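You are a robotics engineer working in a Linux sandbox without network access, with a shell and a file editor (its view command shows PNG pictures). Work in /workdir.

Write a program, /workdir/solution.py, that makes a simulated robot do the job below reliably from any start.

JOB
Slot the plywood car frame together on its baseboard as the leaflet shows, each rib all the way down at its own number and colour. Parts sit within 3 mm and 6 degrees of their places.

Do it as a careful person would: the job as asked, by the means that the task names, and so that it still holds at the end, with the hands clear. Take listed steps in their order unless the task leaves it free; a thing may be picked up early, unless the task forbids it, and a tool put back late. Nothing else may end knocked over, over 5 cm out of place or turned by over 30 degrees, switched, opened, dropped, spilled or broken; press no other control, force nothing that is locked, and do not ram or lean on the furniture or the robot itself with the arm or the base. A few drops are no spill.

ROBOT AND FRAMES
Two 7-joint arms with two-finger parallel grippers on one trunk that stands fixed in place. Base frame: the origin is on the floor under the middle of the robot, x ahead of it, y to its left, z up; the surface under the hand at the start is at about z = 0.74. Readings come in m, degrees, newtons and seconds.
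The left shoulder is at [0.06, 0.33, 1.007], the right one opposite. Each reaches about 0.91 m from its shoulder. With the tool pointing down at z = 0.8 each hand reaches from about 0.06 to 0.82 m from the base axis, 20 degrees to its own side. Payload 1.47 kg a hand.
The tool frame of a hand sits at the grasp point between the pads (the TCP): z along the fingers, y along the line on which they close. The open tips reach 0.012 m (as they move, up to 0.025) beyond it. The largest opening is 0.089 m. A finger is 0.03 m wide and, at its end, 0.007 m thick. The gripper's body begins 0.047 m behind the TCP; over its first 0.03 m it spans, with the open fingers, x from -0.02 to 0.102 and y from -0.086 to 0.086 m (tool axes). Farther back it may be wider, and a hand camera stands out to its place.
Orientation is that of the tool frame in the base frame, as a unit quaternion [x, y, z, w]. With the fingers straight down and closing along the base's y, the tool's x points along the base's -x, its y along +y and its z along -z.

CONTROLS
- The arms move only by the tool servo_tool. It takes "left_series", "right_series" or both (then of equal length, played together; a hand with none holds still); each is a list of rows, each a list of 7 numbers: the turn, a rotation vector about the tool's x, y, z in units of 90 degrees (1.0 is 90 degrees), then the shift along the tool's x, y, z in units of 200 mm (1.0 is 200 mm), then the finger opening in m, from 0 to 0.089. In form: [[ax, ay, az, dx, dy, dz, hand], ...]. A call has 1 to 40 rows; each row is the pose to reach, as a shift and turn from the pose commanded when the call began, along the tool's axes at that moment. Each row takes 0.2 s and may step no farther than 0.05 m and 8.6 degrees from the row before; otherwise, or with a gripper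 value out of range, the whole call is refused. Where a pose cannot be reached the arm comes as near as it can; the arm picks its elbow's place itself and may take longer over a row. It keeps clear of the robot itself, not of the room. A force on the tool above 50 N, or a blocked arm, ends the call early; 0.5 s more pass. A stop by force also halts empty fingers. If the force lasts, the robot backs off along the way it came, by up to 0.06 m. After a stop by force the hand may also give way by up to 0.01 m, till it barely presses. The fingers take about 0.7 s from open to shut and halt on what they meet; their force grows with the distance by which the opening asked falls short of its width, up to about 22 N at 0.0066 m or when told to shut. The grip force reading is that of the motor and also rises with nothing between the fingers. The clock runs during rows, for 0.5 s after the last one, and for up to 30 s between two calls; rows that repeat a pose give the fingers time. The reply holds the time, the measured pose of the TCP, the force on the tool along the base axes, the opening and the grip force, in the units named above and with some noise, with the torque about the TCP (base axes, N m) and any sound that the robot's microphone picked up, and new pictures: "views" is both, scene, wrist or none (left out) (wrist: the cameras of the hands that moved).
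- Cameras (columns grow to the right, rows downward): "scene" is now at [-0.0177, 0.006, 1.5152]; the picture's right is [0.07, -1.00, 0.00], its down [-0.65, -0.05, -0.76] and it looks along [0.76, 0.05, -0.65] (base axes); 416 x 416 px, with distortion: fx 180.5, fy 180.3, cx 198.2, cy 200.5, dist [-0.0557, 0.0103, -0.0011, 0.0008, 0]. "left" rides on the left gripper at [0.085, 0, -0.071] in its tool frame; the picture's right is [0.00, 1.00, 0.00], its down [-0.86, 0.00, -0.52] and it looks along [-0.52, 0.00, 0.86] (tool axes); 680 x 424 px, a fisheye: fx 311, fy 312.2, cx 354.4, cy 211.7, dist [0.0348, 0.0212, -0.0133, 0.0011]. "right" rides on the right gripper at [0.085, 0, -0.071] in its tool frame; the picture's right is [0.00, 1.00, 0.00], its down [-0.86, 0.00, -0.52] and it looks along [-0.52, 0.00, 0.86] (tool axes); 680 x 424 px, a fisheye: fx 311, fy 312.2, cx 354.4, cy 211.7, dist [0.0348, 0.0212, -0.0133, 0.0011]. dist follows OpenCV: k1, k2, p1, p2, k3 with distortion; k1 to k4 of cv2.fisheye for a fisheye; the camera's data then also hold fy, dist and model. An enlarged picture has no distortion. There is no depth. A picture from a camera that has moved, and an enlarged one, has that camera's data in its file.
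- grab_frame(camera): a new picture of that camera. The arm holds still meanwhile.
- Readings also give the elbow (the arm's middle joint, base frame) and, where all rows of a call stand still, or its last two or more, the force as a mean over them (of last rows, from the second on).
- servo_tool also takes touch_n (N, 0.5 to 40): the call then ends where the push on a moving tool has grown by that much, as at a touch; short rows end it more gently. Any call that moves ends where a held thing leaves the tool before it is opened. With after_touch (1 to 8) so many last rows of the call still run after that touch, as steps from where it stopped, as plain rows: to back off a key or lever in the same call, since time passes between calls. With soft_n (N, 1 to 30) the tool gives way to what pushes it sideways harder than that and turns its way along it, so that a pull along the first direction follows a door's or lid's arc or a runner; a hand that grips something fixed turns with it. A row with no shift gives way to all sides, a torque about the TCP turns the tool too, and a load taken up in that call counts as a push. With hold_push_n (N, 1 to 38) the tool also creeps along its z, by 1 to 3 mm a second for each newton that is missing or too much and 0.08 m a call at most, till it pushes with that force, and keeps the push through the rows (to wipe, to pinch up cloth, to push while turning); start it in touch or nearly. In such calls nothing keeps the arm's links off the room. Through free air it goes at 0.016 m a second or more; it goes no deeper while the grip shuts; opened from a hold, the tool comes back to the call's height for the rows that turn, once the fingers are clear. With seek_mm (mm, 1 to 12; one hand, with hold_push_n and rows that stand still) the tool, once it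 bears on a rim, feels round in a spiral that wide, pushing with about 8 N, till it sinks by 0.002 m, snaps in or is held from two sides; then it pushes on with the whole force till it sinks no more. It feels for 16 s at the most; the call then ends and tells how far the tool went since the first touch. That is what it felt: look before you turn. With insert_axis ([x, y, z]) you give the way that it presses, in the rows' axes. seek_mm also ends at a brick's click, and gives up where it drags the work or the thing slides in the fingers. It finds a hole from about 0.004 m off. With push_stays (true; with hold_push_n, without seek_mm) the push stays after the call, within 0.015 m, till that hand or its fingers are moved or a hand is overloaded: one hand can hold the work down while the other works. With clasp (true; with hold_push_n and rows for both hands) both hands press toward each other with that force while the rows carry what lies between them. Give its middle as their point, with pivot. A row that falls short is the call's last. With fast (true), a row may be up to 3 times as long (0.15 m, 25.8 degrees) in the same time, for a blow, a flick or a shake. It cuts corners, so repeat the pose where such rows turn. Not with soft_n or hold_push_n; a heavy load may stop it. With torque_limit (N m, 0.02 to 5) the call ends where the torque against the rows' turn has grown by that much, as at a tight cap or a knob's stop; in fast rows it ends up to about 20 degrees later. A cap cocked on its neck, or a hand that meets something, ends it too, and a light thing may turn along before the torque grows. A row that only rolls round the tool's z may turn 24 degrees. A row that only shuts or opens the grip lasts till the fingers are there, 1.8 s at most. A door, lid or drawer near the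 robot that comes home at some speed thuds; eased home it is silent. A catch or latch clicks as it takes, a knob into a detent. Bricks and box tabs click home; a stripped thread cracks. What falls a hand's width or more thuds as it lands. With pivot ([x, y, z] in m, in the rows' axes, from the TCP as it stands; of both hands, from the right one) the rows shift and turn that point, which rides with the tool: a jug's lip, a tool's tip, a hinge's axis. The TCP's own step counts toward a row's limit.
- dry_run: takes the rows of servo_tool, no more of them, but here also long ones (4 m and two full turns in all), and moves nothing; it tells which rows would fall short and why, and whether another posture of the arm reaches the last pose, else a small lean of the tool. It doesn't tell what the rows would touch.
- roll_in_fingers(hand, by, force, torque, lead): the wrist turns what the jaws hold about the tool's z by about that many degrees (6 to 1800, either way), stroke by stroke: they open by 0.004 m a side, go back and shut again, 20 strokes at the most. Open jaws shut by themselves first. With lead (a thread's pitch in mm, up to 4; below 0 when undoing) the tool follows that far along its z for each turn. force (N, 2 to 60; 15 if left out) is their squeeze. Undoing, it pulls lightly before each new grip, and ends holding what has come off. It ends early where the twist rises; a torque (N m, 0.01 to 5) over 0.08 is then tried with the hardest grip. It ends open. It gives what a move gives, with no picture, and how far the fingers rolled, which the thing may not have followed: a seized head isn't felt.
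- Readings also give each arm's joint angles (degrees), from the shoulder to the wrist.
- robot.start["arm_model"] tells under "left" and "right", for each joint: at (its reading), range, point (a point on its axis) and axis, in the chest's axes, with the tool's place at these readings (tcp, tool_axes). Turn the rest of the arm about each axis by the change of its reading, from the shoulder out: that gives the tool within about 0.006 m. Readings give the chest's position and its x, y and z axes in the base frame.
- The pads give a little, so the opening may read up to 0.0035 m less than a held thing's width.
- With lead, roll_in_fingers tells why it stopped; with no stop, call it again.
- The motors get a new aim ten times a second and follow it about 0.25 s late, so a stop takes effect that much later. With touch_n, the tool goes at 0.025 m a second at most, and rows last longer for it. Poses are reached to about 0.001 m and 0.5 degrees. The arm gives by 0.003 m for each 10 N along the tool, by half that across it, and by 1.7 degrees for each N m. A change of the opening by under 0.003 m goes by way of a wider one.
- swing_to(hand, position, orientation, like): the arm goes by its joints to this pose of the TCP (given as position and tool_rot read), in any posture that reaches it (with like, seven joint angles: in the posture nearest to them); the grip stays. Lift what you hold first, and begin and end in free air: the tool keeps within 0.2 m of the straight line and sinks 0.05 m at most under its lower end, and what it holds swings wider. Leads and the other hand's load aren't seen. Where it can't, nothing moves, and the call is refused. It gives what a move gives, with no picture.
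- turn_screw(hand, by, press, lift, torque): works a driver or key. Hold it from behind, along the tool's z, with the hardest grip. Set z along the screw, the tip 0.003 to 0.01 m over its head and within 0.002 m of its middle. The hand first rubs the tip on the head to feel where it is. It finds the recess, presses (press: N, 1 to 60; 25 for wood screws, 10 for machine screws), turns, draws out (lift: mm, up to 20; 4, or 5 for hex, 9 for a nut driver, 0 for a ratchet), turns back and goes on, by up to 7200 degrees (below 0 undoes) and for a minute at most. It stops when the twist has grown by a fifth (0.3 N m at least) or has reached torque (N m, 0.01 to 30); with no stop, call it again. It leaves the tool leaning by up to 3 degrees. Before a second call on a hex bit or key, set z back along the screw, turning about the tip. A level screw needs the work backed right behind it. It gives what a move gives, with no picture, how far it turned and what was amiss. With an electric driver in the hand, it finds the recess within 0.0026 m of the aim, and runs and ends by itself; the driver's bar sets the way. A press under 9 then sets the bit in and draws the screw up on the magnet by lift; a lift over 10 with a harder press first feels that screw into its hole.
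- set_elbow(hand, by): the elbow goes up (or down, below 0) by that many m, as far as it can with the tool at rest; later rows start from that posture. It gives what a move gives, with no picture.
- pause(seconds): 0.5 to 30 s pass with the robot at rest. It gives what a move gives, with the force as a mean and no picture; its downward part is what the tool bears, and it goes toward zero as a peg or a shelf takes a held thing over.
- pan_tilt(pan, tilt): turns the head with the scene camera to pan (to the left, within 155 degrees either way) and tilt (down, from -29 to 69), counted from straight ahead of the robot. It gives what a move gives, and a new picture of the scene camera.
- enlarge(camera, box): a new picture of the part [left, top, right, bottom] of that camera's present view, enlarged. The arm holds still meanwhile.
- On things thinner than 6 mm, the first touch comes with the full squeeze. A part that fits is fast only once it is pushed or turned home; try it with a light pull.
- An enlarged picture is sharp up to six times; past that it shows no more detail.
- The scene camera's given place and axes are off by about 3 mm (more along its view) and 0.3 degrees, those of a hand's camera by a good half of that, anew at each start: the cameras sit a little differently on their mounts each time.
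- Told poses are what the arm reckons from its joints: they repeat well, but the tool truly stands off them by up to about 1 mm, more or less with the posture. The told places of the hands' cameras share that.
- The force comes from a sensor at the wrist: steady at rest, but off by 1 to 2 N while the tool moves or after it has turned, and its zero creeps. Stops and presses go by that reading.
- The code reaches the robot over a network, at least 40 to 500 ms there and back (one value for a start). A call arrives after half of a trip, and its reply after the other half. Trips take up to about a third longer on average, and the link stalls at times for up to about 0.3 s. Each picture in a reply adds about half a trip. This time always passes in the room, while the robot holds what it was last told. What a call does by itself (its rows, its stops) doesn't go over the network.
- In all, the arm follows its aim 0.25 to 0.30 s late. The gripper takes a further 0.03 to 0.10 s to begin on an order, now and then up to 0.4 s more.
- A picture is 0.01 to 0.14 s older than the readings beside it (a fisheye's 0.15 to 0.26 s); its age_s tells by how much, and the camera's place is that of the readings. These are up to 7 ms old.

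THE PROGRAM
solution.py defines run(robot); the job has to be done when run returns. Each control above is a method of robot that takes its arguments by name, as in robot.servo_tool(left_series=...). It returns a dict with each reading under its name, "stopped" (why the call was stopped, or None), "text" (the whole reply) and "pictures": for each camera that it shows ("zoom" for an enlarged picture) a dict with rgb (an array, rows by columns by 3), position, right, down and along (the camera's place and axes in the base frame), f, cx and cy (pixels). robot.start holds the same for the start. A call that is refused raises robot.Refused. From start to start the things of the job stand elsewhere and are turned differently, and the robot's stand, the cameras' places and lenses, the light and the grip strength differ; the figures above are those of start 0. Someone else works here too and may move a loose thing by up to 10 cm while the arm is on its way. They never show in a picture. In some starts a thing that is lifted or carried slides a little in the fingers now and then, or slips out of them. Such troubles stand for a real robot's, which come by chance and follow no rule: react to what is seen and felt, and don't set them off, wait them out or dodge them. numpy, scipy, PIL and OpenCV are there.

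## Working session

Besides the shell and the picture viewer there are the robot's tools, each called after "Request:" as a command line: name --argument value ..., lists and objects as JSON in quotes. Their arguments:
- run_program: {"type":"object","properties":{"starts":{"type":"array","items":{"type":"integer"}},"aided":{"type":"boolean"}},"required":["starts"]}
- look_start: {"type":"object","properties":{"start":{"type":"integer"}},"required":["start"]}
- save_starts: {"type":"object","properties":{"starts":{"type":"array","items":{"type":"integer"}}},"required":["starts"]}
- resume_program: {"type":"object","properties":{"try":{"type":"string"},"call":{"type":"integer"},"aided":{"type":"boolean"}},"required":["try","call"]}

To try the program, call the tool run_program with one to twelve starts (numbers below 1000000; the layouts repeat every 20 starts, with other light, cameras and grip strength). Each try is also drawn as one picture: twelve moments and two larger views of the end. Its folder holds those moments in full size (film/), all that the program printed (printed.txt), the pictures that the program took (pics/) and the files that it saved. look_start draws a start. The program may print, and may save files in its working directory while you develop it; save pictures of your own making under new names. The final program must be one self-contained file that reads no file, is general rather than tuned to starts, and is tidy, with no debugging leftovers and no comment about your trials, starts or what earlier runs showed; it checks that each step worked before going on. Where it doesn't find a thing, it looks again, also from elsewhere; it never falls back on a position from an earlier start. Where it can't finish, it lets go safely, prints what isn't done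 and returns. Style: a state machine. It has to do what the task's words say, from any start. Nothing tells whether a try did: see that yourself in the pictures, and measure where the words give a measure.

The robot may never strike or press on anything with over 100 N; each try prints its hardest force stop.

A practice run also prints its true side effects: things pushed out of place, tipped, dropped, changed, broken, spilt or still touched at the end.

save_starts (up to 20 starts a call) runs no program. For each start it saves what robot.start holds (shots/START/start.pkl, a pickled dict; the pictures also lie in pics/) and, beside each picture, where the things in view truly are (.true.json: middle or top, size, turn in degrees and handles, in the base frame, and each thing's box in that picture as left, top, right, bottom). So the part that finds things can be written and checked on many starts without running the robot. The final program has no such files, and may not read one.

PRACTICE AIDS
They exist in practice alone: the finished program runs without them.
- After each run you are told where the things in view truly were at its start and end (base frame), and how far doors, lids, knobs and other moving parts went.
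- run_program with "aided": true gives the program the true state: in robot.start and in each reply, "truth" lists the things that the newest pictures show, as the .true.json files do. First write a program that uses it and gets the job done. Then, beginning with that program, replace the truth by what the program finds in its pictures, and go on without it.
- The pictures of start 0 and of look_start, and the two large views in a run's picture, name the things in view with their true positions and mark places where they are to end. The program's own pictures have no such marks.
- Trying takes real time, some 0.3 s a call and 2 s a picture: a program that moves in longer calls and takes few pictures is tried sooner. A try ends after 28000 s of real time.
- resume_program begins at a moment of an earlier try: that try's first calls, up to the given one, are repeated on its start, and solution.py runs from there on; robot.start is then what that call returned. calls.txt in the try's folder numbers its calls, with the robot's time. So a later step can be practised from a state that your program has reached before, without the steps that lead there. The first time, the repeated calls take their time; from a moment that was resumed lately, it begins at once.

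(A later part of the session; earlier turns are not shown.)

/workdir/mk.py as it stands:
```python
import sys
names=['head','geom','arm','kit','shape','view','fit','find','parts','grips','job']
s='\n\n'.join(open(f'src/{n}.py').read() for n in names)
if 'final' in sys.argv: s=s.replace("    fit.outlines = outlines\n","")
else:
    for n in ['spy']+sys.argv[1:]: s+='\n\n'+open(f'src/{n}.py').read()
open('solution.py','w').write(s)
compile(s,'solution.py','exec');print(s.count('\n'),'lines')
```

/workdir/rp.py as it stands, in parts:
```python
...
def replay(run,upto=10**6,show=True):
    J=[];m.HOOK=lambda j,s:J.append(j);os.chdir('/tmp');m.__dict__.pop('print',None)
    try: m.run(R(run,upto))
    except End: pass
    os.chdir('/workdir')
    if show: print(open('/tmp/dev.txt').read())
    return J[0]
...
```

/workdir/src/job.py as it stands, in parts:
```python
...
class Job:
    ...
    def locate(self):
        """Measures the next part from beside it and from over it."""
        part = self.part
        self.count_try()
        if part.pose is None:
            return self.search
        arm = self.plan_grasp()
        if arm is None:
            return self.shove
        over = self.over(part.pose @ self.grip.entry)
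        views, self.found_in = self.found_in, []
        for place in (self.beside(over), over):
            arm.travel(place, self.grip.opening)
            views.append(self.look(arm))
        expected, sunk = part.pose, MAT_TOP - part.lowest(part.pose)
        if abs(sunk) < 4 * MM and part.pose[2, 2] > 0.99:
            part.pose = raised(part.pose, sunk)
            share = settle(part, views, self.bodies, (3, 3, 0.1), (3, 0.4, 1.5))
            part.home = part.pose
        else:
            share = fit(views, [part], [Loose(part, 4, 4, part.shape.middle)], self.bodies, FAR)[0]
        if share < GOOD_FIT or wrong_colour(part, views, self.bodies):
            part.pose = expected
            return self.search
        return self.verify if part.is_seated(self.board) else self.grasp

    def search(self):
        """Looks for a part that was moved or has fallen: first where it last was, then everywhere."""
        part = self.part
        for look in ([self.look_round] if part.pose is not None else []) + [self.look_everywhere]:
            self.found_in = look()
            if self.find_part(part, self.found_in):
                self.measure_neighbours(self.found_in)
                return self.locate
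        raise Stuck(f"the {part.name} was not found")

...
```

Request:
run_program --starts '[12,13,14,15,16,17,18,19,21,24,27,28]' --aided true

```text
start 12: the program ran to its end; ended at 5641 s after 4053 calls; force stops 0; side effects: sb rib6 on the floor; picture: runs/026_start12/film.png
truly, at the start (base frame, m): side profile middle [0.753, 0.195, 0.803], turned -90.0 degrees; side profile middle [0.753, -0.185, 0.803], turned -90.0 degrees; red taped rib middle [0.635, 0.295, 0.775], turned 0.0 degrees; orange taped rib middle [0.635, -0.33, 0.78], turned 0.0 degrees; yellow taped rib middle [0.635, -0.24, 0.784], turned 0.0 degrees; green taped rib middle [0.635, 0.385, 0.796], turned 0.0 degrees; teal taped rib middle [0.635, -0.285, 0.8], turned 0.0 degrees; blue taped rib middle [0.635, 0.25, 0.797], turned 0.0 degrees; purple taped rib middle [0.635, -0.375, 0.789], turned 0.0 degrees; black taped rib middle [0.635, 0.34, 0.784], turned 0.0 degrees; grooved baseboard middle [0.6, 0.005, 0.762], turned -90.0 degrees; frame board middle [0.635, 0.005, 0.752], turned -90.0 degrees
truly, at the end (base frame, m): side profile middle [0.528, -0.091, 0.768], turned -88.0 degrees; side profile middle [0.694, 0.015, 0.775], turned -96.0 degrees; red taped rib middle [0.655, 0.27, 0.766], turned -1.0 degrees; orange taped rib middle [0.644, -0.104, 0.781], turned -9.0 degrees; yellow taped rib middle [0.649, -0.065, 0.786], turned -2.0 degrees; green taped rib middle [0.638, -0.039, 0.788], turned -11.0 degrees; teal taped rib middle [0.662, 0.037, 0.826], turned -9.0 degrees; purple taped rib middle [0.674, 0.115, 0.815], turned -9.0 degrees; black taped rib middle [0.681, 0.156, 0.81], turned 171.0 degrees; grooved baseboard middle [0.659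, 0.018, 0.762], turned -99.0 degrees; frame board middle [0.652, 0.011, 0.752], turned -91.0 degrees
The frame is complete.
RESULT sec Xsec:he second red Xred:can get a ora Xora:many trie yel Xyel:many trie Xgre:many trie tea Xtea:many trie blu Xblu:many trie pur Xpur:many trie bla Xbla:many trie

start 13: the program ran to its end; ended at 1277 s after 673 calls; force stops 0; side effects: none; picture: runs/026_start13/film.png
truly, at the start (base frame, m): side profile middle [0.703, 0.345, 0.803], turned -90.0 degrees; side profile middle [0.703, -0.035, 0.803], turned -90.0 degrees; red taped rib middle [0.585, 0.445, 0.775], turned 0.0 degrees; orange taped rib middle [0.585, -0.18, 0.78], turned 0.0 degrees; yellow taped rib middle [0.585, -0.09, 0.784], turned 0.0 degrees; green taped rib middle [0.585, 0.535, 0.796], turned 0.0 degrees; teal taped rib middle [0.585, -0.135, 0.8], turned 0.0 degrees; blue taped rib middle [0.585, 0.4, 0.797], turned 0.0 degrees; purple taped rib middle [0.585, -0.225, 0.789], turned 0.0 degrees; black taped rib middle [0.585, 0.49, 0.784], turned 0.0 degrees
truly, at the end (base frame, m): side profile middle [0.516, 0.155, 0.815], turned -90.0 degrees; side profile middle [0.584, 0.155, 0.815], turned -90.0 degrees; red taped rib middle [0.55, 0.015, 0.795], turned 0.0 degrees; orange taped rib middle [0.55, 0.055, 0.8], turned 0.0 degrees; yellow taped rib middle [0.55, 0.096, 0.804], turned 0.0 degrees; green taped rib middle [0.55, 0.135, 0.816], turned 0.0 degrees; teal taped rib middle [0.55, 0.176, 0.82], turned 0.0 degrees; blue taped rib middle [0.549, 0.216, 0.817], turned 0.0 degrees; purple taped rib middle [0.549, 0.256, 0.809], turned 0.0 degrees; black taped rib middle [0.549, 0.295, 0.804], turned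 0.0 degrees; grooved baseboard middle [0.55, 0.155, 0.762], turned -90.0 degrees; frame board middle [0.585, 0.155, 0.752], turned -90.0 degrees
The frame is complete.
RESULT fir sec red ora yel gre tea blu pur bla

start 14: the program did not end by itself; ended at 379 s after 171 calls; force stops 0; side effects: none; picture: runs/026_start14/film.png
truly, at the start (base frame, m): side profile middle [0.703, 0.245, 0.803], turned -90.0 degrees; side profile middle [0.703, -0.135, 0.803], turned -90.0 degrees; red taped rib middle [0.585, 0.345, 0.775], turned 0.0 degrees; orange taped rib middle [0.585, -0.28, 0.78], turned 0.0 degrees; yellow taped rib middle [0.585, -0.19, 0.784], turned 0.0 degrees; green taped rib middle [0.585, 0.435, 0.796], turned 0.0 degrees; teal taped rib middle [0.585, -0.235, 0.8], turned 0.0 degrees; blue taped rib middle [0.585, 0.3, 0.797], turned 0.0 degrees; purple taped rib middle [0.585, -0.325, 0.789], turned 0.0 degrees; black taped rib middle [0.585, 0.39, 0.784], turned 0.0 degrees; grooved baseboard middle [0.55, 0.055, 0.762], turned -90.0 degrees; frame board middle [0.585, 0.055, 0.752], turned -90.0 degrees
truly, at the end (base frame, m): side profile middle [0.516, 0.055, 0.815], turned -90.0 degrees; side profile middle [0.584, 0.055, 0.815], turned -90.0 degrees; red taped rib middle [0.529, 0.271, 0.755], turned -2.0 degrees; orange taped rib middle [0.585, -0.28, 0.78], turned 0.0 degrees; yellow taped rib middle [0.585, -0.19, 0.784], turned 0.0 degrees; green taped rib middle [0.585, 0.435, 0.796], turned 0.0 degrees; teal taped rib middle [0.585, -0.235, 0.8], turned 0.0 degrees; blue taped rib middle [0.585, 0.304, 0.797], turned 0.0 degrees; purple taped rib middle [0.585, -0.325, 0.789], turned 0.0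 degrees; black taped rib middle [0.585, 0.39, 0.784], turned 0.0 degrees; grooved baseboard middle [0.55, 0.055, 0.762], turned -90.0 degrees; frame board middle [0.585, 0.055, 0.752], turned -90.0 degrees

start 15: the program did not end by itself; ended at 860 s after 450 calls; force stops 0; side effects: none; picture: runs/026_start15/film.png
truly, at the start (base frame, m): side profile middle [0.653, 0.245, 0.803], turned -90.0 degrees; side profile middle [0.653, -0.135, 0.803], turned -90.0 degrees; red taped rib middle [0.535, 0.345, 0.775], turned 0.0 degrees; orange taped rib middle [0.535, -0.28, 0.78], turned 0.0 degrees; yellow taped rib middle [0.535, -0.19, 0.784], turned 0.0 degrees; green taped rib middle [0.535, 0.435, 0.796], turned 0.0 degrees; teal taped rib middle [0.535, -0.235, 0.8], turned 0.0 degrees; blue taped rib middle [0.535, 0.3, 0.797], turned 0.0 degrees; purple taped rib middle [0.535, -0.325, 0.789], turned 0.0 degrees; black taped rib middle [0.535, 0.39, 0.784], turned 0.0 degrees; grooved baseboard middle [0.5, 0.055, 0.762], turned -90.0 degrees; frame board middle [0.535, 0.055, 0.752], turned -90.0 degrees
truly, at the end (base frame, m): side profile middle [0.466, 0.055, 0.815], turned -90.0 degrees; side profile middle [0.534, 0.055, 0.815], turned -90.0 degrees; red taped rib middle [0.538, -0.35, 0.775], turned -9.0 degrees; orange taped rib middle [0.54, -0.188, 0.767], turned -1.0 degrees; yellow taped rib middle [0.5, -0.006, 0.804], turned -180.0 degrees; green taped rib middle [0.5, 0.034, 0.816], turned 0.0 degrees; teal taped rib middle [0.536, -0.231, 0.8], turned 1.0 degrees; blue taped rib middle [0.535, 0.295, 0.797], turned 0.0 degrees; purple taped rib middle [0.535, -0.325, 0.789], turned 0.0 degrees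; black taped rib middle [0.535, 0.39, 0.784], turned 0.0 degrees; grooved baseboard middle [0.5, 0.055, 0.762], turned -90.0 degrees; frame board middle [0.535, 0.055, 0.752], turned -90.0 degrees

start 16: the program did not end by itself; ended at 330 s after 192 calls; force stops 0; side effects: none; picture: runs/026_start16/film.png
truly, at the start (base frame, m): side profile middle [0.703, 0.195, 0.803], turned -90.0 degrees; side profile middle [0.703, -0.185, 0.803], turned -90.0 degrees; red taped rib middle [0.585, 0.295, 0.775], turned 0.0 degrees; orange taped rib middle [0.585, -0.33, 0.78], turned 0.0 degrees; yellow taped rib middle [0.585, -0.24, 0.784], turned 0.0 degrees; green taped rib middle [0.585, 0.385, 0.796], turned 0.0 degrees; teal taped rib middle [0.585, -0.285, 0.8], turned 0.0 degrees; blue taped rib middle [0.585, 0.25, 0.797], turned 0.0 degrees; purple taped rib middle [0.585, -0.375, 0.789], turned 0.0 degrees; black taped rib middle [0.585, 0.34, 0.784], turned 0.0 degrees; grooved baseboard middle [0.55, 0.005, 0.762], turned -90.0 degrees; frame board middle [0.585, 0.005, 0.752], turned -90.0 degrees
truly, at the end (base frame, m): side profile middle [0.516, 0.005, 0.815], turned -90.0 degrees; side profile middle [0.584, 0.005, 0.815], turned -90.0 degrees; red taped rib middle [0.55, -0.135, 0.795], turned 180.0 degrees; orange taped rib middle [0.586, -0.33, 0.78], turned 0.0 degrees; yellow taped rib middle [0.585, -0.24, 0.784], turned 0.0 degrees; green taped rib middle [0.585, 0.385, 0.796], turned 0.0 degrees; teal taped rib middle [0.585, -0.285, 0.8], turned 0.0 degrees; blue taped rib middle [0.585, 0.25, 0.797], turned 0.0 degrees; purple taped rib middle [0.585, -0.375, 0.789], turned 0.0 degrees; black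 taped rib middle [0.585, 0.34, 0.784], turned 0.0 degrees; grooved baseboard middle [0.55, 0.005, 0.762], turned -90.0 degrees; frame board middle [0.585, 0.005, 0.752], turned -90.0 degrees

start 17: the program ran to its end; ended at 1307 s after 663 calls; force stops 0; side effects: sb rib1 on the floor; picture: runs/026_start17/film.png
truly, at the start (base frame, m): side profile middle [0.653, 0.345, 0.803], turned -90.0 degrees; side profile middle [0.653, -0.035, 0.803], turned -90.0 degrees; red taped rib middle [0.535, 0.445, 0.775], turned 0.0 degrees; orange taped rib middle [0.535, -0.18, 0.78], turned 0.0 degrees; yellow taped rib middle [0.535, -0.09, 0.784], turned 0.0 degrees; green taped rib middle [0.535, 0.535, 0.796], turned 0.0 degrees; teal taped rib middle [0.535, -0.135, 0.8], turned 0.0 degrees; blue taped rib middle [0.535, 0.4, 0.797], turned 0.0 degrees; purple taped rib middle [0.535, -0.225, 0.789], turned 0.0 degrees; black taped rib middle [0.535, 0.49, 0.784], turned 0.0 degrees; grooved baseboard middle [0.5, 0.155, 0.762], turned -90.0 degrees; frame board middle [0.535, 0.155, 0.752], turned -90.0 degrees
truly, at the end (base frame, m): side profile middle [0.466, 0.155, 0.815], turned -90.0 degrees; side profile middle [0.534, 0.155, 0.815], turned -90.0 degrees; orange taped rib middle [0.5, 0.055, 0.8], turned 0.0 degrees; yellow taped rib middle [0.5, 0.095, 0.804], turned 0.0 degrees; green taped rib middle [0.5, 0.135, 0.816], turned 0.0 degrees; teal taped rib middle [0.5, 0.176, 0.82], turned 0.0 degrees; blue taped rib middle [0.5, 0.216, 0.817], turned 0.0 degrees; purple taped rib middle [0.5, 0.256, 0.809], turned 0.0 degrees; black taped rib middle [0.499, 0.296, 0.804], turned 0.0 degrees; grooved baseboard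 middle [0.5, 0.155, 0.762], turned -90.0 degrees; frame board middle [0.535, 0.155, 0.752], turned -90.0 degrees
The frame is complete.
RESULT red Xred:many trie yel gre tea blu pur bla

start 18: the program ran to its end; ended at 1373 s after 709 calls; force stops 0; side effects: none; picture: runs/026_start18/film.png
truly, at the start (base frame, m): side profile middle [0.653, 0.295, 0.803], turned -90.0 degrees; side profile middle [0.653, -0.085, 0.803], turned -90.0 degrees; red taped rib middle [0.535, 0.395, 0.775], turned 0.0 degrees; orange taped rib middle [0.535, -0.23, 0.78], turned 0.0 degrees; yellow taped rib middle [0.535, -0.14, 0.784], turned 0.0 degrees; green taped rib middle [0.535, 0.485, 0.796], turned 0.0 degrees; teal taped rib middle [0.535, -0.185, 0.8], turned 0.0 degrees; blue taped rib middle [0.535, 0.35, 0.797], turned 0.0 degrees; purple taped rib middle [0.535, -0.275, 0.789], turned 0.0 degrees; black taped rib middle [0.535, 0.44, 0.784], turned 0.0 degrees; grooved baseboard middle [0.5, 0.105, 0.762], turned -90.0 degrees; frame board middle [0.535, 0.105, 0.752], turned -90.0 degrees
truly, at the end (base frame, m): side profile middle [0.466, 0.105, 0.815], turned -90.0 degrees; side profile middle [0.534, 0.105, 0.815], turned -90.0 degrees; red taped rib middle [0.501, -0.035, 0.795], turned 0.0 degrees; orange taped rib middle [0.534, -0.248, 0.767], turned -5.0 degrees; yellow taped rib middle [0.501, 0.045, 0.804], turned 0.0 degrees; green taped rib middle [0.501, 0.085, 0.816], turned -180.0 degrees; teal taped rib middle [0.501, 0.125, 0.82], turned -180.0 degrees; blue taped rib middle [0.501, 0.165, 0.817], turned 0.0 degrees; purple taped rib middle [0.54, -0.323, 0.751], turned 2.0 degrees; black taped rib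 middle [0.501, 0.246, 0.804], turned 0.0 degrees; grooved baseboard middle [0.5, 0.105, 0.762], turned -90.0 degrees; frame board middle [0.535, 0.105, 0.752], turned -90.0 degrees
The frame is complete.
RESULT red ora Xora:get at t yel gre tea blu pur Xpur:get at t bla

start 19: the program did not end by itself; ended at 206 s after 121 calls; force stops 0; side effects: none; picture: runs/026_start19/film.png
truly, at the start (base frame, m): side profile middle [0.703, 0.245, 0.803], turned -90.0 degrees; side profile middle [0.703, -0.135, 0.803], turned -90.0 degrees; red taped rib middle [0.585, 0.345, 0.775], turned 0.0 degrees; orange taped rib middle [0.585, -0.28, 0.78], turned 0.0 degrees; yellow taped rib middle [0.585, -0.19, 0.784], turned 0.0 degrees; green taped rib middle [0.585, 0.435, 0.796], turned 0.0 degrees; teal taped rib middle [0.585, -0.235, 0.8], turned 0.0 degrees; blue taped rib middle [0.585, 0.3, 0.797], turned 0.0 degrees; purple taped rib middle [0.585, -0.325, 0.789], turned 0.0 degrees; black taped rib middle [0.585, 0.39, 0.784], turned 0.0 degrees; grooved baseboard middle [0.55, 0.055, 0.762], turned -90.0 degrees; frame board middle [0.585, 0.055, 0.752], turned -90.0 degrees
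truly, at the end (base frame, m): side profile middle [0.516, 0.055, 0.815], turned -90.0 degrees; side profile middle [0.584, 0.055, 0.815], turned -90.0 degrees; red taped rib middle [0.577, 0.237, 0.795], turned 0.0 degrees; orange taped rib middle [0.585, -0.28, 0.78], turned 0.0 degrees; yellow taped rib middle [0.585, -0.19, 0.784], turned 0.0 degrees; green taped rib middle [0.585, 0.435, 0.796], turned 0.0 degrees; teal taped rib middle [0.585, -0.235, 0.8], turned 0.0 degrees; blue taped rib middle [0.585, 0.3, 0.797], turned 0.0 degrees; purple taped rib middle [0.585, -0.325, 0.789], turned 0.0 degrees; black taped rib middle [0.585, 0.39, 0.784], turned 0.0 degrees; grooved baseboard middle [0.55, 0.055, 0.762], turned -90.0 degrees; frame board middle [0.585, 0.055, 0.752], turned -90.0 degrees; frame leaflet middle [0.873, 0.043, 0.873], turned -88.0 degrees

start 21: the program did not end by itself; ended at 276 s after 153 calls; force stops 0; side effects: none; picture: runs/026_start21/film.png
truly, at the start (base frame, m): side profile middle [0.603, 0.345, 0.803], turned -90.0 degrees; side profile middle [0.603, -0.035, 0.803], turned -90.0 degrees; red taped rib middle [0.485, 0.445, 0.775], turned 0.0 degrees; orange taped rib middle [0.485, -0.18, 0.78], turned 0.0 degrees; yellow taped rib middle [0.485, -0.09, 0.784], turned 0.0 degrees; green taped rib middle [0.485, 0.535, 0.796], turned 0.0 degrees; teal taped rib middle [0.485, -0.135, 0.8], turned 0.0 degrees; blue taped rib middle [0.485, 0.4, 0.797], turned 0.0 degrees; purple taped rib middle [0.485, -0.225, 0.789], turned 0.0 degrees; black taped rib middle [0.485, 0.49, 0.784], turned 0.0 degrees; grooved baseboard middle [0.45, 0.155, 0.762], turned -90.0 degrees; frame board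 middle [0.485, 0.155, 0.752], turned -90.0 degrees; frame leaflet middle [0.774, 0.248, 0.873], turned -91.0 degrees
truly, at the end (base frame, m): side profile middle [0.416, 0.155, 0.815], turned -90.0 degrees; side profile middle [0.484, 0.155, 0.815], turned -90.0 degrees; red taped rib middle [0.524, 0.461, 0.763], turned -1.0 degrees; orange taped rib middle [0.485, -0.18, 0.78], turned 0.0 degrees; yellow taped rib middle [0.485, -0.09, 0.784], turned 0.0 degrees; green taped rib middle [0.485, 0.535, 0.796], turned 0.0 degrees; teal taped rib middle [0.485, -0.135, 0.8], turned 0.0 degrees; blue taped rib middle [0.485, 0.4, 0.797], turned 0.0 degrees; purple taped rib middle [0.485, -0.225, 0.789], turned 0.0 degrees; black taped rib middle [0.485, 0.494, 0.784], turned 0.0 degrees; grooved baseboard middle [0.45, 0.155, 0.762], turned -90.0 degrees; frame board middle [0.485, 0.155, 0.752], turned -90.0 degrees; frame leaflet middle [0.774, 0.248, 0.873], turned -91.0 degrees

start 24: the program crashed; ended at 2583 s after 1323 calls; force stops 0; side effects: sb rib4 on the floor; sb rib5 on the floor; sb rib7 is still touched; picture: runs/026_start24/film.png
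truly, at the start (base frame, m): side profile middle [0.753, 0.345, 0.803], turned -90.0 degrees; side profile middle [0.753, -0.035, 0.803], turned -90.0 degrees; red taped rib middle [0.635, 0.445, 0.775], turned 0.0 degrees; orange taped rib middle [0.635, -0.18, 0.78], turned 0.0 degrees; yellow taped rib middle [0.635, -0.09, 0.784], turned 0.0 degrees; green taped rib middle [0.635, 0.535, 0.796], turned 0.0 degrees; teal taped rib middle [0.635, -0.135, 0.8], turned 0.0 degrees; blue taped rib middle [0.635, 0.4, 0.797], turned 0.0 degrees; purple taped rib middle [0.635, -0.225, 0.789], turned 0.0 degrees; black taped rib middle [0.635, 0.49, 0.784], turned 0.0 degrees; grooved baseboard middle [0.6, 0.155, 0.762], turned -90.0 degrees; frame board middle [0.635, 0.155, 0.752], turned -90.0 degrees
truly, at the end (base frame, m): side profile middle [0.56, 0.179, 0.815], turned -88.0 degrees; side profile middle [0.627, 0.181, 0.815], turned -88.0 degrees; red taped rib middle [0.598, 0.04, 0.795], turned 2.0 degrees; orange taped rib middle [0.763, 0.004, 0.761], turned -111.0 degrees; yellow taped rib middle [0.673, -0.062, 0.762], turned -22.0 degrees; green taped rib middle [-0.089, 0.298, 0.044], turned -179.0 degrees; blue taped rib middle [0.636, 0.395, 0.797], turned -180.0 degrees; purple taped rib middle [0.592, 0.262, 0.903], turned -178.0 degrees; black taped rib middle [0.635, 0.494, 0.784], turned 0.0 degrees; grooved baseboard middle [0.593, 0.18, 0.762], turned -88.0 degrees; frame board middle [0.635, 0.155, 0.752], turned -90.0 degrees; frame leaflet middle [0.935, 0.183, 0.873], turned -94.0 degrees
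Traceback (most recent call last):
  File "solution.py", line 1849, in run
    try: job.run()
         ~~~~~~~^^
  File "solution.py", line 1884, in run
    try: state=state()
               ~~~~~^^
  File "solution.py", line 1830, in g
    r=f(*a);return r
  File "solution.py", line 1532, in put_back
    down = self.part.home @ self.grip.tool if self.relay is None else self.taken_from
           ~~~~~~~~~~~~~~~^~~~~~~~~~~~~~~~
ValueError: matmul: Input operand 0 does not have enough dimensions (has 0, gufunc core with signature (n?,k),(k,m?)->(n?,m?) requires 1)

start 27: the program did not end by itself; ended at 687 s after 348 calls; force stops 0; side effects: none; picture: runs/026_start27/film.png
truly, at the start (base frame, m): side profile middle [0.753, 0.295, 0.803], turned -90.0 degrees; side profile middle [0.753, -0.085, 0.803], turned -90.0 degrees; red taped rib middle [0.635, 0.395, 0.775], turned 0.0 degrees; orange taped rib middle [0.635, -0.23, 0.78], turned 0.0 degrees; yellow taped rib middle [0.635, -0.14, 0.784], turned 0.0 degrees; green taped rib middle [0.635, 0.485, 0.796], turned 0.0 degrees; teal taped rib middle [0.635, -0.185, 0.8], turned 0.0 degrees; blue taped rib middle [0.635, 0.35, 0.797], turned 0.0 degrees; purple taped rib middle [0.635, -0.275, 0.789], turned 0.0 degrees; black taped rib middle [0.635, 0.44, 0.784], turned 0.0 degrees; grooved baseboard middle [0.6, 0.105, 0.762], turned -90.0 degrees; frame board middle [0.635, 0.105, 0.752], turned -90.0 degrees
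truly, at the end (base frame, m): side profile middle [0.566, 0.105, 0.815], turned -90.0 degrees; side profile middle [0.634, 0.106, 0.815], turned -90.0 degrees; red taped rib middle [0.6, -0.035, 0.795], turned 0.0 degrees; orange taped rib middle [0.6, 0.006, 0.8], turned 0.0 degrees; yellow taped rib middle [0.601, 0.046, 0.804], turned 0.0 degrees; green taped rib middle [0.601, 0.085, 0.816], turned 0.0 degrees; teal taped rib middle [0.658, -0.091, 0.784], turned -2.0 degrees; blue taped rib middle [0.635, 0.35, 0.797], turned 0.0 degrees; purple taped rib middle [0.635, -0.275, 0.789], turned 0.0 degrees; black taped rib middle [0.635, 0.44, 0.784], turned 0.0 degrees; grooved baseboard middle [0.6, 0.105, 0.762], turned -90.0 degrees; frame board middle [0.635, 0.105, 0.752], turned -90.0 degrees; frame leaflet middle [0.943, 0.112, 0.873], turned -81.0 degrees

start 28: the program ran to its end; ended at 1110 s after 594 calls; force stops 0; side effects: none; picture: runs/026_start28/film.png
truly, at the start (base frame, m): side profile middle [0.603, 0.245, 0.803], turned -90.0 degrees; side profile middle [0.603, -0.135, 0.803], turned -90.0 degrees; red taped rib middle [0.485, 0.345, 0.775], turned 0.0 degrees; orange taped rib middle [0.485, -0.28, 0.78], turned 0.0 degrees; yellow taped rib middle [0.485, -0.19, 0.784], turned 0.0 degrees; green taped rib middle [0.485, 0.435, 0.796], turned 0.0 degrees; teal taped rib middle [0.485, -0.235, 0.8], turned 0.0 degrees; blue taped rib middle [0.485, 0.3, 0.797], turned 0.0 degrees; purple taped rib middle [0.485, -0.325, 0.789], turned 0.0 degrees; black taped rib middle [0.485, 0.39, 0.784], turned 0.0 degrees; grooved baseboard middle [0.45, 0.055, 0.762], turned -90.0 degrees; frame board middle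 [0.485, 0.055, 0.752], turned -90.0 degrees; frame leaflet middle [0.834, 0.09, 0.873], turned -94.0 degrees
truly, at the end (base frame, m): side profile middle [0.416, 0.055, 0.815], turned -90.0 degrees; side profile middle [0.484, 0.055, 0.815], turned -90.0 degrees; red taped rib middle [0.45, -0.085, 0.795], turned 0.0 degrees; orange taped rib middle [0.45, -0.045, 0.8], turned 0.0 degrees; yellow taped rib middle [0.45, -0.005, 0.804], turned 0.0 degrees; green taped rib middle [0.45, 0.035, 0.816], turned 0.0 degrees; teal taped rib middle [0.45, 0.075, 0.82], turned 180.0 degrees; blue taped rib middle [0.45, 0.115, 0.817], turned 0.0 degrees; purple taped rib middle [0.45, 0.155, 0.809], turned 0.0 degrees; black taped rib middle [0.45, 0.195, 0.804], turned 0.0 degrees; grooved baseboard middle [0.45, 0.055, 0.762], turned -90.0 degrees; frame board middle [0.485, 0.055, 0.752], turned -90.0 degrees
The frame is complete.
RESULT sec red yel gre tea blu pur bla
```

```bash
cd /workdir; for s in 14 15 16 19 21 27; do echo "== $s"; tail -3 runs/026_start$s/dev.txt | cut -c1-170; tail -2 runs/026_start$s/calls.txt; tail -3 runs/026_start$s/printed.txt; done; ls runs/026_start14; ls -la --time-style=full-iso runs/026_start14/pics | tail -3;  ls -la --time-style=full-iso runs/026_start*/dev.txt
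```

```text
== 14
149-149 321s grasp>locate red l sh[] w=22.0/6 at=56,57 d=8 sc=40 lean=15 z=[0.2 -0.5 -0.8] RELAY
149-149 321s locate>shove red l sh[] part[0.0 0.8 -0.5 -0.4 0.7]
149-156 358s shove>search red l sh[]
170 378.7 s pause
171 379.0 s grab_frame
== 15
430-433 834s grasp>lift teal r sh[] w=5.9/6 at=0,91 d=30 sc=0 lean=5 z=[-0.1 -0.0 -1.0]
Trouble: DROPPED.
435-437 841s recover>search teal r sh[]
449 859.8 s pause
450 859.9 s grab_frame
== 16
173-175 308s grasp>lift orange r sh[] w=6.0/6 at=0,66 d=16 sc=0 lean=0 z=[0.0 0.0 -1.0]
Trouble: DROPPED.
177-179 315s recover>search orange r sh[]
191 329.5 s pause
192 329.7 s grab_frame
== 19
100-103 181s grasp>lift red l sh[] w=5.9/6 at=0,60 d=12 sc=0 lean=0 z=[0.0 -0.0 -1.0]
Trouble: DROPPED.
106-108 190s recover>search red l sh[]
120 205.2 s pause
121 205.3 s grab_frame
== 21
129-129 218s grasp>locate red r sh[] w=21.9/6 at=-69,-3 d=8 sc=40 lean=135 z=[0.5 0.5 -0.6] RELAY
129-129 218s locate>shove red r sh[] part[-0.4 0.7 -1.3 0.1 -0.6]
129-138 259s shove>search red l sh[]
152 275.5 s pause
153 275.6 s grab_frame
== 27
316-329 622s search>locate teal r sh[0.94, 0.94, 0.94, 0.94, 0.94, 0.94] part[0.7 0.0 0.4 -0.2 -0.4]
329-329 622s locate>shove teal r sh[] part[0.7 0.0 0.4 -0.2 -0.4]
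329-335 670s shove>search teal r sh[]
347 686.3 s pause
348 686.6 s grab_frame
calls.txt
dev.txt
film
film.png
pics
printed.txt
solution.py
-rw-r--r-- 1 agent agent 379926 1970-01-01 00:00:00.000000000 +0000 200_left.png
-rw-r--r-- 1 agent agent    275 1970-01-01 00:00:00.000000000 +0000 204_left.json
-rw-r--r-- 1 agent agent 399314 1970-01-01 00:00:00.000000000 +0000 204_left.png
-rw-r--r-- 1 agent agent 105397 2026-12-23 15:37:43.152046641 +0000 runs/026_start12/dev.txt
-rw-r--r-- 1 agent agent  12140 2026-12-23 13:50:37.519775619 +0000 runs/026_start13/dev.txt
-rw-r--r-- 1 agent agent   2829 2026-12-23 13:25:21.282099953 +0000 runs/026_start14/dev.txt
-rw-r--r-- 1 agent agent   9794 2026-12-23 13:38:30.821581107 +0000 runs/026_start15/dev.txt
-rw-r--r-- 1 agent agent   3420 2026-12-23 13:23:15.365323472 +0000 runs/026_start16/dev.txt
-rw-r--r-- 1 agent agent  12862 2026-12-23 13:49:24.667772546 +0000 runs/026_start17/dev.txt
-rw-r--r-- 1 agent agent  13209 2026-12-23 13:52:34.175780539 +0000 runs/026_start18/dev.txt
-rw-r--r-- 1 agent agent   2273 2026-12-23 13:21:06.329755777 +0000 runs/026_start19/dev.txt
-rw-r--r-- 1 agent agent   2627 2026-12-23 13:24:05.862743699 +0000 runs/026_start21/dev.txt
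-rw-r--r-- 1 agent agent  23958 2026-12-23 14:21:21.839853409 +0000 runs/026_start24/dev.txt
-rw-r--r-- 1 agent agent   6594 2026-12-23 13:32:29.918835671 +0000 runs/026_start27/dev.txt
-rw-r--r-- 1 agent agent  11550 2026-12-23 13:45:28.515762585 +0000 runs/026_start28/dev.txt
```

```bash
free -m; cat /sys/fs/cgroup/memory.max /sys/fs/cgroup/memory.events /sys/fs/cgroup/memory.peak 2>&1; dmesg 2>&1 | tail -5; nproc; df -h /workdir | tail -1; du -sh /workdir/runs; cd /workdir; cat src/find.py
```

```text
               total        used        free      shared  buff/cache   available
Mem:            3984         316        3705          13         173        3667
Swap:              0           0           0
cat: /sys/fs/cgroup/memory.max: No such file or directory
cat: /sys/fs/cgroup/memory.events: No such file or directory
cat: /sys/fs/cgroup/memory.peak: No such file or directory
bash: line 172: dmesg: command not found
2
/dev/vda        252G  5.7G   76G   7% /
4.2G	/workdir/runs
# ---------------------------------------------------------------- searching pictures

def poses_of(positions, turns):
    poses = np.tile(np.eye(4), (len(positions), 1, 1))
    poses[:, :3, :3], poses[:, :3, 3] = Rotation.from_rotvec(turns).as_matrix(), positions
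    return poses


def carried(poses, points):
    """The points of a shape at each of many poses."""
    return points @ poses[:, :3, :3].transpose(0, 2, 1) + poses[:, None, :3, 3]


def likeness(shape, poses, views):
    """How well the colours in the views fit the shape at each of the poses."""
    points, normals = carried(poses, shape.patches[:, :3]), shape.patches[:, 3:6] @ poses[:, :3, :3].transpose(0, 2, 1)
    total = np.zeros(len(poses))
    for view in views:
        facing = (unit(view.pose[:3, 3] - points) * normals).sum(2)
        total += (np.clip(3 * facing, 0, 1) * view.rate(points, shape.patches[:, 6].astype(int))) @ shape.patches[:, 7]
    total /= shape.patches[:, 7].sum()
    lying = np.abs(poses[:, 2, 1]) > 0.35
    if shape.silhouette and lying.any():  # a face that looks up is lit, and stands out from what is round it
        inside, outside = (carried(poses[lying], points) for points in shape.silhouette)
        for view in views:
            contrast = view.rate(inside, LIT_WOOD).mean(1) - 0.8 * view.rate(outside, LIT_WOOD).mean(1)
            total[lying] += 0.35 * contrast
    return total


def has_room(body, poses, bodies):
    """Which poses keep the body out of the table and of the other bodies."""
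    points = carried(poses, body.shape.patches[:, :3])
    inside = points[..., 2] < TABLE_TOP - 4 * MM
    for other in (other for other in bodies if other is not body):
        inside |= other.distance(points) < MM
    return inside.mean(1) < 0.4


def climb(shape, poses, views, shift_mm, turn_deg, pivot, tries=60):
    """Improves each pose by trials round it, ever closer. Returns the poses, the best one first."""
    chance = np.random.default_rng(0)
    pivot = pose(pivot)
    rows, best = np.arange(len(poses)) * tries, np.zeros((len(poses), 6))
    for scale in (1.2, 1.0, 0.7, 0.5, 0.3, 0.2):
        steps = chance.normal(0.0, scale, (len(poses) * tries, 6)) * (chance.random((len(poses) * tries, 6)) < 0.6)
        steps[rows] = 0.0
        steps += np.repeat(best, tries, axis=0)
        trials = (np.repeat(poses, tries, axis=0) @ pivot
                  @ poses_of(steps[:, :3] * shift_mm * MM, steps[:, 3:] * np.radians(turn_deg)) @ inv(pivot))
        scores = likeness(shape, trials, views) - 0.002 * (steps ** 2).sum(1)
        winners = rows + scores.reshape(-1, tries).argmax(1)
        best = steps[winners]
    return trials[winners[np.argsort(-scores[winners])]]


def spots(surface, heights, views, count):
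    """The places at those heights over the table that look most like that surface."""
    grid = np.stack(np.meshgrid(*(np.arange(*span, 4 * MM) for span in WORK_AREA), heights), -1).reshape(-1, 3)
    votes = sum(view.rate(grid, list(SURFACES).index(surface)) for view in views)
    best, found = grid[np.argsort(-votes)[:120 * count]], []
    while len(best) and len(found) < count:
        found.append(best[0])
        best = best[np.linalg.norm(best - best[0], axis=1) > 10 * MM]
    return np.array(found)


def pinned(mark, places, turns):
    """Poses that put a mark of a shape at each of the places, with each of the turns."""
    return poses_of(np.repeat(places, len(turns), axis=0), np.tile(turns, (len(places), 1))) @ pose(-mark)


def standing_poses(shape, height, views):
    """Likely poses of a shape that stands level with its origin at that height."""
    turns = np.radians(np.arange(0, 360, 4))[:, None] * UP
    return np.vstack([pinned(mark, spots(surface, [height + mark[2]], views, 25), turns)
                      for surface, mark in shape.marks])


def fallen_poses(shape, views):
    """Sets of likely poses of a shape that stands askew, leans or lies."""
    chance = np.random.default_rng(0)
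    heights = np.arange(TABLE_TOP + 4 * MM, TABLE_TOP + 0.14, 5 * MM)
    marked, lit = spots(shape.marks[0][0], heights, views, 20), spots("lit wood", heights[:14], views, 150)
    for least, most, roll in ((0, 20, 6), (20, 55, 10), (55, 90, 30)):
        angles = np.c_[chance.uniform(0, 360, 2000), chance.uniform(least, most, 2000) * chance.choice((-1, 1), 2000),
                       chance.standard_cauchy(2000) * roll]
        turns = Rotation.from_euler("ZXY", angles, degrees=True).as_rotvec()
        yield np.vstack([pinned(mark, marked, turns[k::len(shape.marks)]) for k, (_, mark) in enumerate(shape.marks)])
        if least:
            yield pinned(shape.middle, lit, turns[:400])


def settle(body, views, bodies, shift_mm, turn_deg, reaches=NEAR, about_foot=False):
    """Corrects a body's pose by up to a few times those amounts. Returns how well it then fits the views."""
    pivot = UP * (0.0 if about_foot else body.shape.high[2])
    loose = Loose(body, shift_mm, turn_deg, pivot)
    body.pose = climb(body.shape, body.pose[None], views, shift_mm, turn_deg, pivot, tries=200)[0]
    return fit(views, [body], [loose], bodies, reaches)[0]


def wrong_colour(body, views, bodies):
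    """Whether another colour shows on the patches that should show the body's own."""
    patches = body.shape.patches[body.shape.patches[:, 6] < len(COLOURS)]
    points, normals = apply(body.pose, patches[:, :3]), patches[:, 3:6] @ body.pose[:3, :3].T
    votes = 0
    for view in views:
        seen = ((unit(view.pose[:3, 3] - points) * normals).sum(1) > 0.4) & view.sees(points, bodies, body)
        rates = view.rate(points[seen], np.arange(len(COLOURS))[:, None])
        votes += np.where(rates.argmax(0) == patches[seen, 6], 1, -1) @ (rates.max(0) > FAINTEST_MARK)
    return votes < 0


def guesses(body, poses, views, bodies, shift_mm, turn_deg, count=6):
    """The few poses, from many, at which the colours in the views fit the body best."""
    shape = body.shape
    scores = np.concatenate([likeness(shape, poses[k:k + 5000], views) for k in range(0, len(poses), 5000)])
    poses = poses[np.argsort(-scores)[:2000]]
    poses = unlike(shape, poses[has_room(body, poses, bodies)], 40)
    if len(poses):
        poses = climb(shape, poses, views, shift_mm, turn_deg, UP * shape.high[2])
    return unlike(shape, poses, count)


def find(body, poses, views, bodies, shift_mm, turn_deg, reaches=NEAR):
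    """Puts the body at the best of the poses, if that fits the views well. Returns whether it did."""
    before, results = body.pose, []
    bodies = [other for other in bodies if other is not body] + [body]
    for place in poses:
        body.pose = place
        share = settle(body, views, bodies, shift_mm, turn_deg, reaches)
        if share > GOOD_FIT and has_room(body, body.pose[None], bodies)[0] and not wrong_colour(body, views, bodies):
            results.append((share ** 2 * likeness(body.shape, body.pose[None], views)[0], body.pose))
    body.pose = max(results, key=lambda result: result[0])[1] if results else before
    find.results = results
    return bool(results)


def unlike(shape, poses, count):
    """The first so many poses that differ clearly from all before them."""
    ends = carried(poses, np.array([shape.low, shape.high]))
    left, kept = np.arange(len(poses)), []
    while len(left) and len(kept) < count:
        kept.append(left[0])
        left = left[np.linalg.norm(ends[left] - ends[left[0]], axis=2).max(1) > 12 * MM]
    return poses[kept]
```

```bash
cd /workdir && cat src/view.py; cat > t32.py <<'E'
from rp import *
import resource,tracemalloc,time
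def rss(): return resource.getrusage(resource.RUSAGE_SELF).ru_maxrss//1024
print('import',rss())
for name in ('survey','find_part','measure_neighbours','plan_grasp','look_round','align'):
    def wrap(name):
        f=getattr(m.Job,name)
        def g(*a,**k):
            tracemalloc.reset_peak();b=tracemalloc.get_traced_memory()[0];t=time.time();r=f(*a,**k);c,p=tracemalloc.get_traced_memory()
            sys.stdout.write(f'{name} before {b>>20} peak {p>>20} after {c>>20} rss {rss()} {time.time()-t:.0f}s\n');return r
        setattr(m.Job,name,g)
    wrap(name)
tracemalloc.start()
replay('026_start13',125,show=False)
E
python mk.py drop; sed -i 's/J=\[\];m.HOOK=lambda j,s:J.append(j);/J=[];H=m.__dict__.get("HOOK");m.HOOK=lambda j,s:(J.append(j),H and H(j,s));/' rp.py; timeout 500 python t32.py
```

```text
# ---------------------------------------------------------------- pictures

class Camera:
    """What is known of a camera beyond the data that come with its pictures."""

    def __init__(self, picture):
        self.pose = np.eye(4)
        palest = picture["rgb"].min(2)
        self.white = np.median(picture["rgb"][palest >= np.percentile(palest, 95)], axis=0)


class View:
    """A picture with the place of its camera. obstacles are bodies that may block the view."""

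    def __init__(self, picture, camera, obstacles=()):
        self.data, self.camera, self.obstacles = picture, camera, list(obstacles)
        self.told = pose(picture["position"])
        axes = np.column_stack([picture["right"], picture["down"], picture["along"]])
        self.told[:3, :3] = Rotation.from_matrix(axes).as_matrix()
        self.rgb = cv2.GaussianBlur(picture["rgb"].astype(np.float32), (0, 0), 0.6)

    @property
    def pose(self):
        return self.told @ self.camera.pose

    def project(self, points):
        """The pixels of points in the room; -1 for those that the camera can't see."""
        local = apply(inv(self.pose), points)
        x, y, z = local[..., 0], local[..., 1], local[..., 2]
        data, radius = self.data, np.maximum(np.hypot(x, y), 1e-12)
        angle = np.arctan2(radius, z)
        if data.get("model") == "fisheye":
            scale = angle * np.polyval([*data["dist"][3::-1], 1.0], angle ** 2) / radius
            u, v = x * scale, y * scale
        else:
            k1, k2, p1, p2, k3 = data.get("dist", np.zeros(5))
            x, y = x / np.maximum(z, 1e-6), y / np.maximum(z, 1e-6)
            square = np.minimum(x * x + y * y, 10.0)
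            scale = np.polyval([k3, k2, k1, 1.0], square)
            u = x * scale + 2 * p1 * x * y + p2 * (square + 2 * x * x)
            v = y * scale + 2 * p2 * x * y + p1 * (square + 2 * y * y)
        pixels = np.stack([data["cx"] + data["f"] * u, data["cy"] + data.get("fy", data["f"]) * v], -1) - 0.5
        pixels[angle > 1.08] = -1.0
        return pixels

    def shows(self, pixels, border=3):
        height, width = self.rgb.shape[:2]
        return np.all((pixels >= border) & (pixels < (width - border, height - border)), axis=-1)

    def sample(self, pixels, image=None):
        """The picture, or an image of its size, at a two-dimensional array of pixels."""
        return cv2.remap(self.rgb if image is None else image, pixels.astype(np.float32), None, cv2.INTER_LINEAR,
                         borderMode=cv2.BORDER_REPLICATE)

    @cached_property
    def evidence(self):
        """For each surface, an image of how well the pixels fit it; below 0 where the mat shows instead."""
        logs = np.log(cv2.GaussianBlur(self.rgb, (0, 0), 0.7) / self.camera.white.astype(np.float32) + 0.04)
        tint = (logs[..., 0] - logs[..., 1]) + 1j * (logs[..., 2] - logs[..., 1])
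        brightness = np.log(np.exp(logs).mean(2) / 1.04)
        layers = {}
        for name, (red, blue, least, most) in SURFACES.items():
            strength = math.hypot(red, blue)
            off = tint * complex(np.exp(-1j * math.atan2(blue, red))) - strength
            misfit = ((off.real / (0.04 + 0.25 * strength)) ** 2 + (off.imag / (0.04 + 0.1 * strength)) ** 2
                      + ((brightness - np.clip(brightness, least, most)) / (0.4 if name == "lit wood" else 0.15)) ** 2)
            layer = cv2.GaussianBlur(np.exp(-misfit / 2), (0, 0), 1.2)
            if name == "lit wood":  # a wide expanse of a colour is table, floor or cloth
                layer -= cv2.blur(layer, (161, 161)) * 0.7
            elif name not in ("white", "mat"):
                layer -= cv2.blur(layer, (61, 61)) * (0.7 if name == "wood" else 1.0)
            layers[name] = layer
        return np.array([layer - 0.6 * layers["mat"] * (name != "lit wood") for name, layer in layers.items()])

    def without(self, bodies):
        """This view, with the plain wood of those parts no longer counting as a sign of another."""
        covered = np.zeros(self.rgb.shape[:2], np.uint8)
        for face in (face for body in bodies for face in np.split(self.project(body.skin), 2)):
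            cv2.fillPoly(covered, [np.round(face[face[:, 0] != -1.0]).astype(np.int32)] * bool((face != -1).any()), 1)
        view = copy.copy(self)
        view.evidence = self.evidence.copy()
        view.evidence[RIM:LIT_WOOD, cv2.dilate(covered, None) > 0] *= 0.2
        return view

    def rate(self, points, surfaces):
        """How well the picture fits those surfaces (their numbers) at the points; 0 outside it."""
        pixels = self.project(points)
        shown = self.shows(pixels)
        cells = np.where(shown[..., None], pixels + 0.5, 0).astype(int)
        return self.evidence[surfaces, cells[..., 1], cells[..., 0]] * shown

    def sees(self, points, bodies, own=None):
        """Which points lie in the picture with nothing in front. own is the body that they are on."""
        seen = self.shows(self.project(points))
        for body in self.obstacles + bodies:
            back = inv(body.pose)
            seen[seen] = ~body.shape.hides(apply(back, self.pose[:3, 3]), apply(back, points[seen]),
                                           -0.6 * MM if body is own else 0.8 * MM)
        return seen
1893 lines
import 78
survey before 148 peak 365 after 159 rss 489 35s
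plan_grasp before 159 peak 168 after 167 rss 489 0s
plan_grasp before 203 peak 204 after 203 rss 489 0s
look_round before 203 peak 222 after 219 rss 489 0s
find_part before 219 peak 518 after 298 rss 665 28s
measure_neighbours before 298 peak 301 after 241 rss 665 3s
plan_grasp before 241 peak 242 after 241 rss 665 0s
plan_grasp before 277 peak 277 after 277 rss 665 0s
align before 277 peak 335 after 199 rss 665 0s
plan_grasp before 199 peak 200 after 199 rss 665 2s
plan_grasp before 206 peak 207 after 206 rss 665 2s
look_round before 206 peak 223 after 219 rss 665 0s
find_part before 219 peak 519 after 299 rss 666 29s
measure_neighbours before 299 peak 301 after 241 rss 666 3s
plan_grasp before 241 peak 242 after 241 rss 666 2s
plan_grasp before 277 peak 277 after 277 rss 666 2s
```

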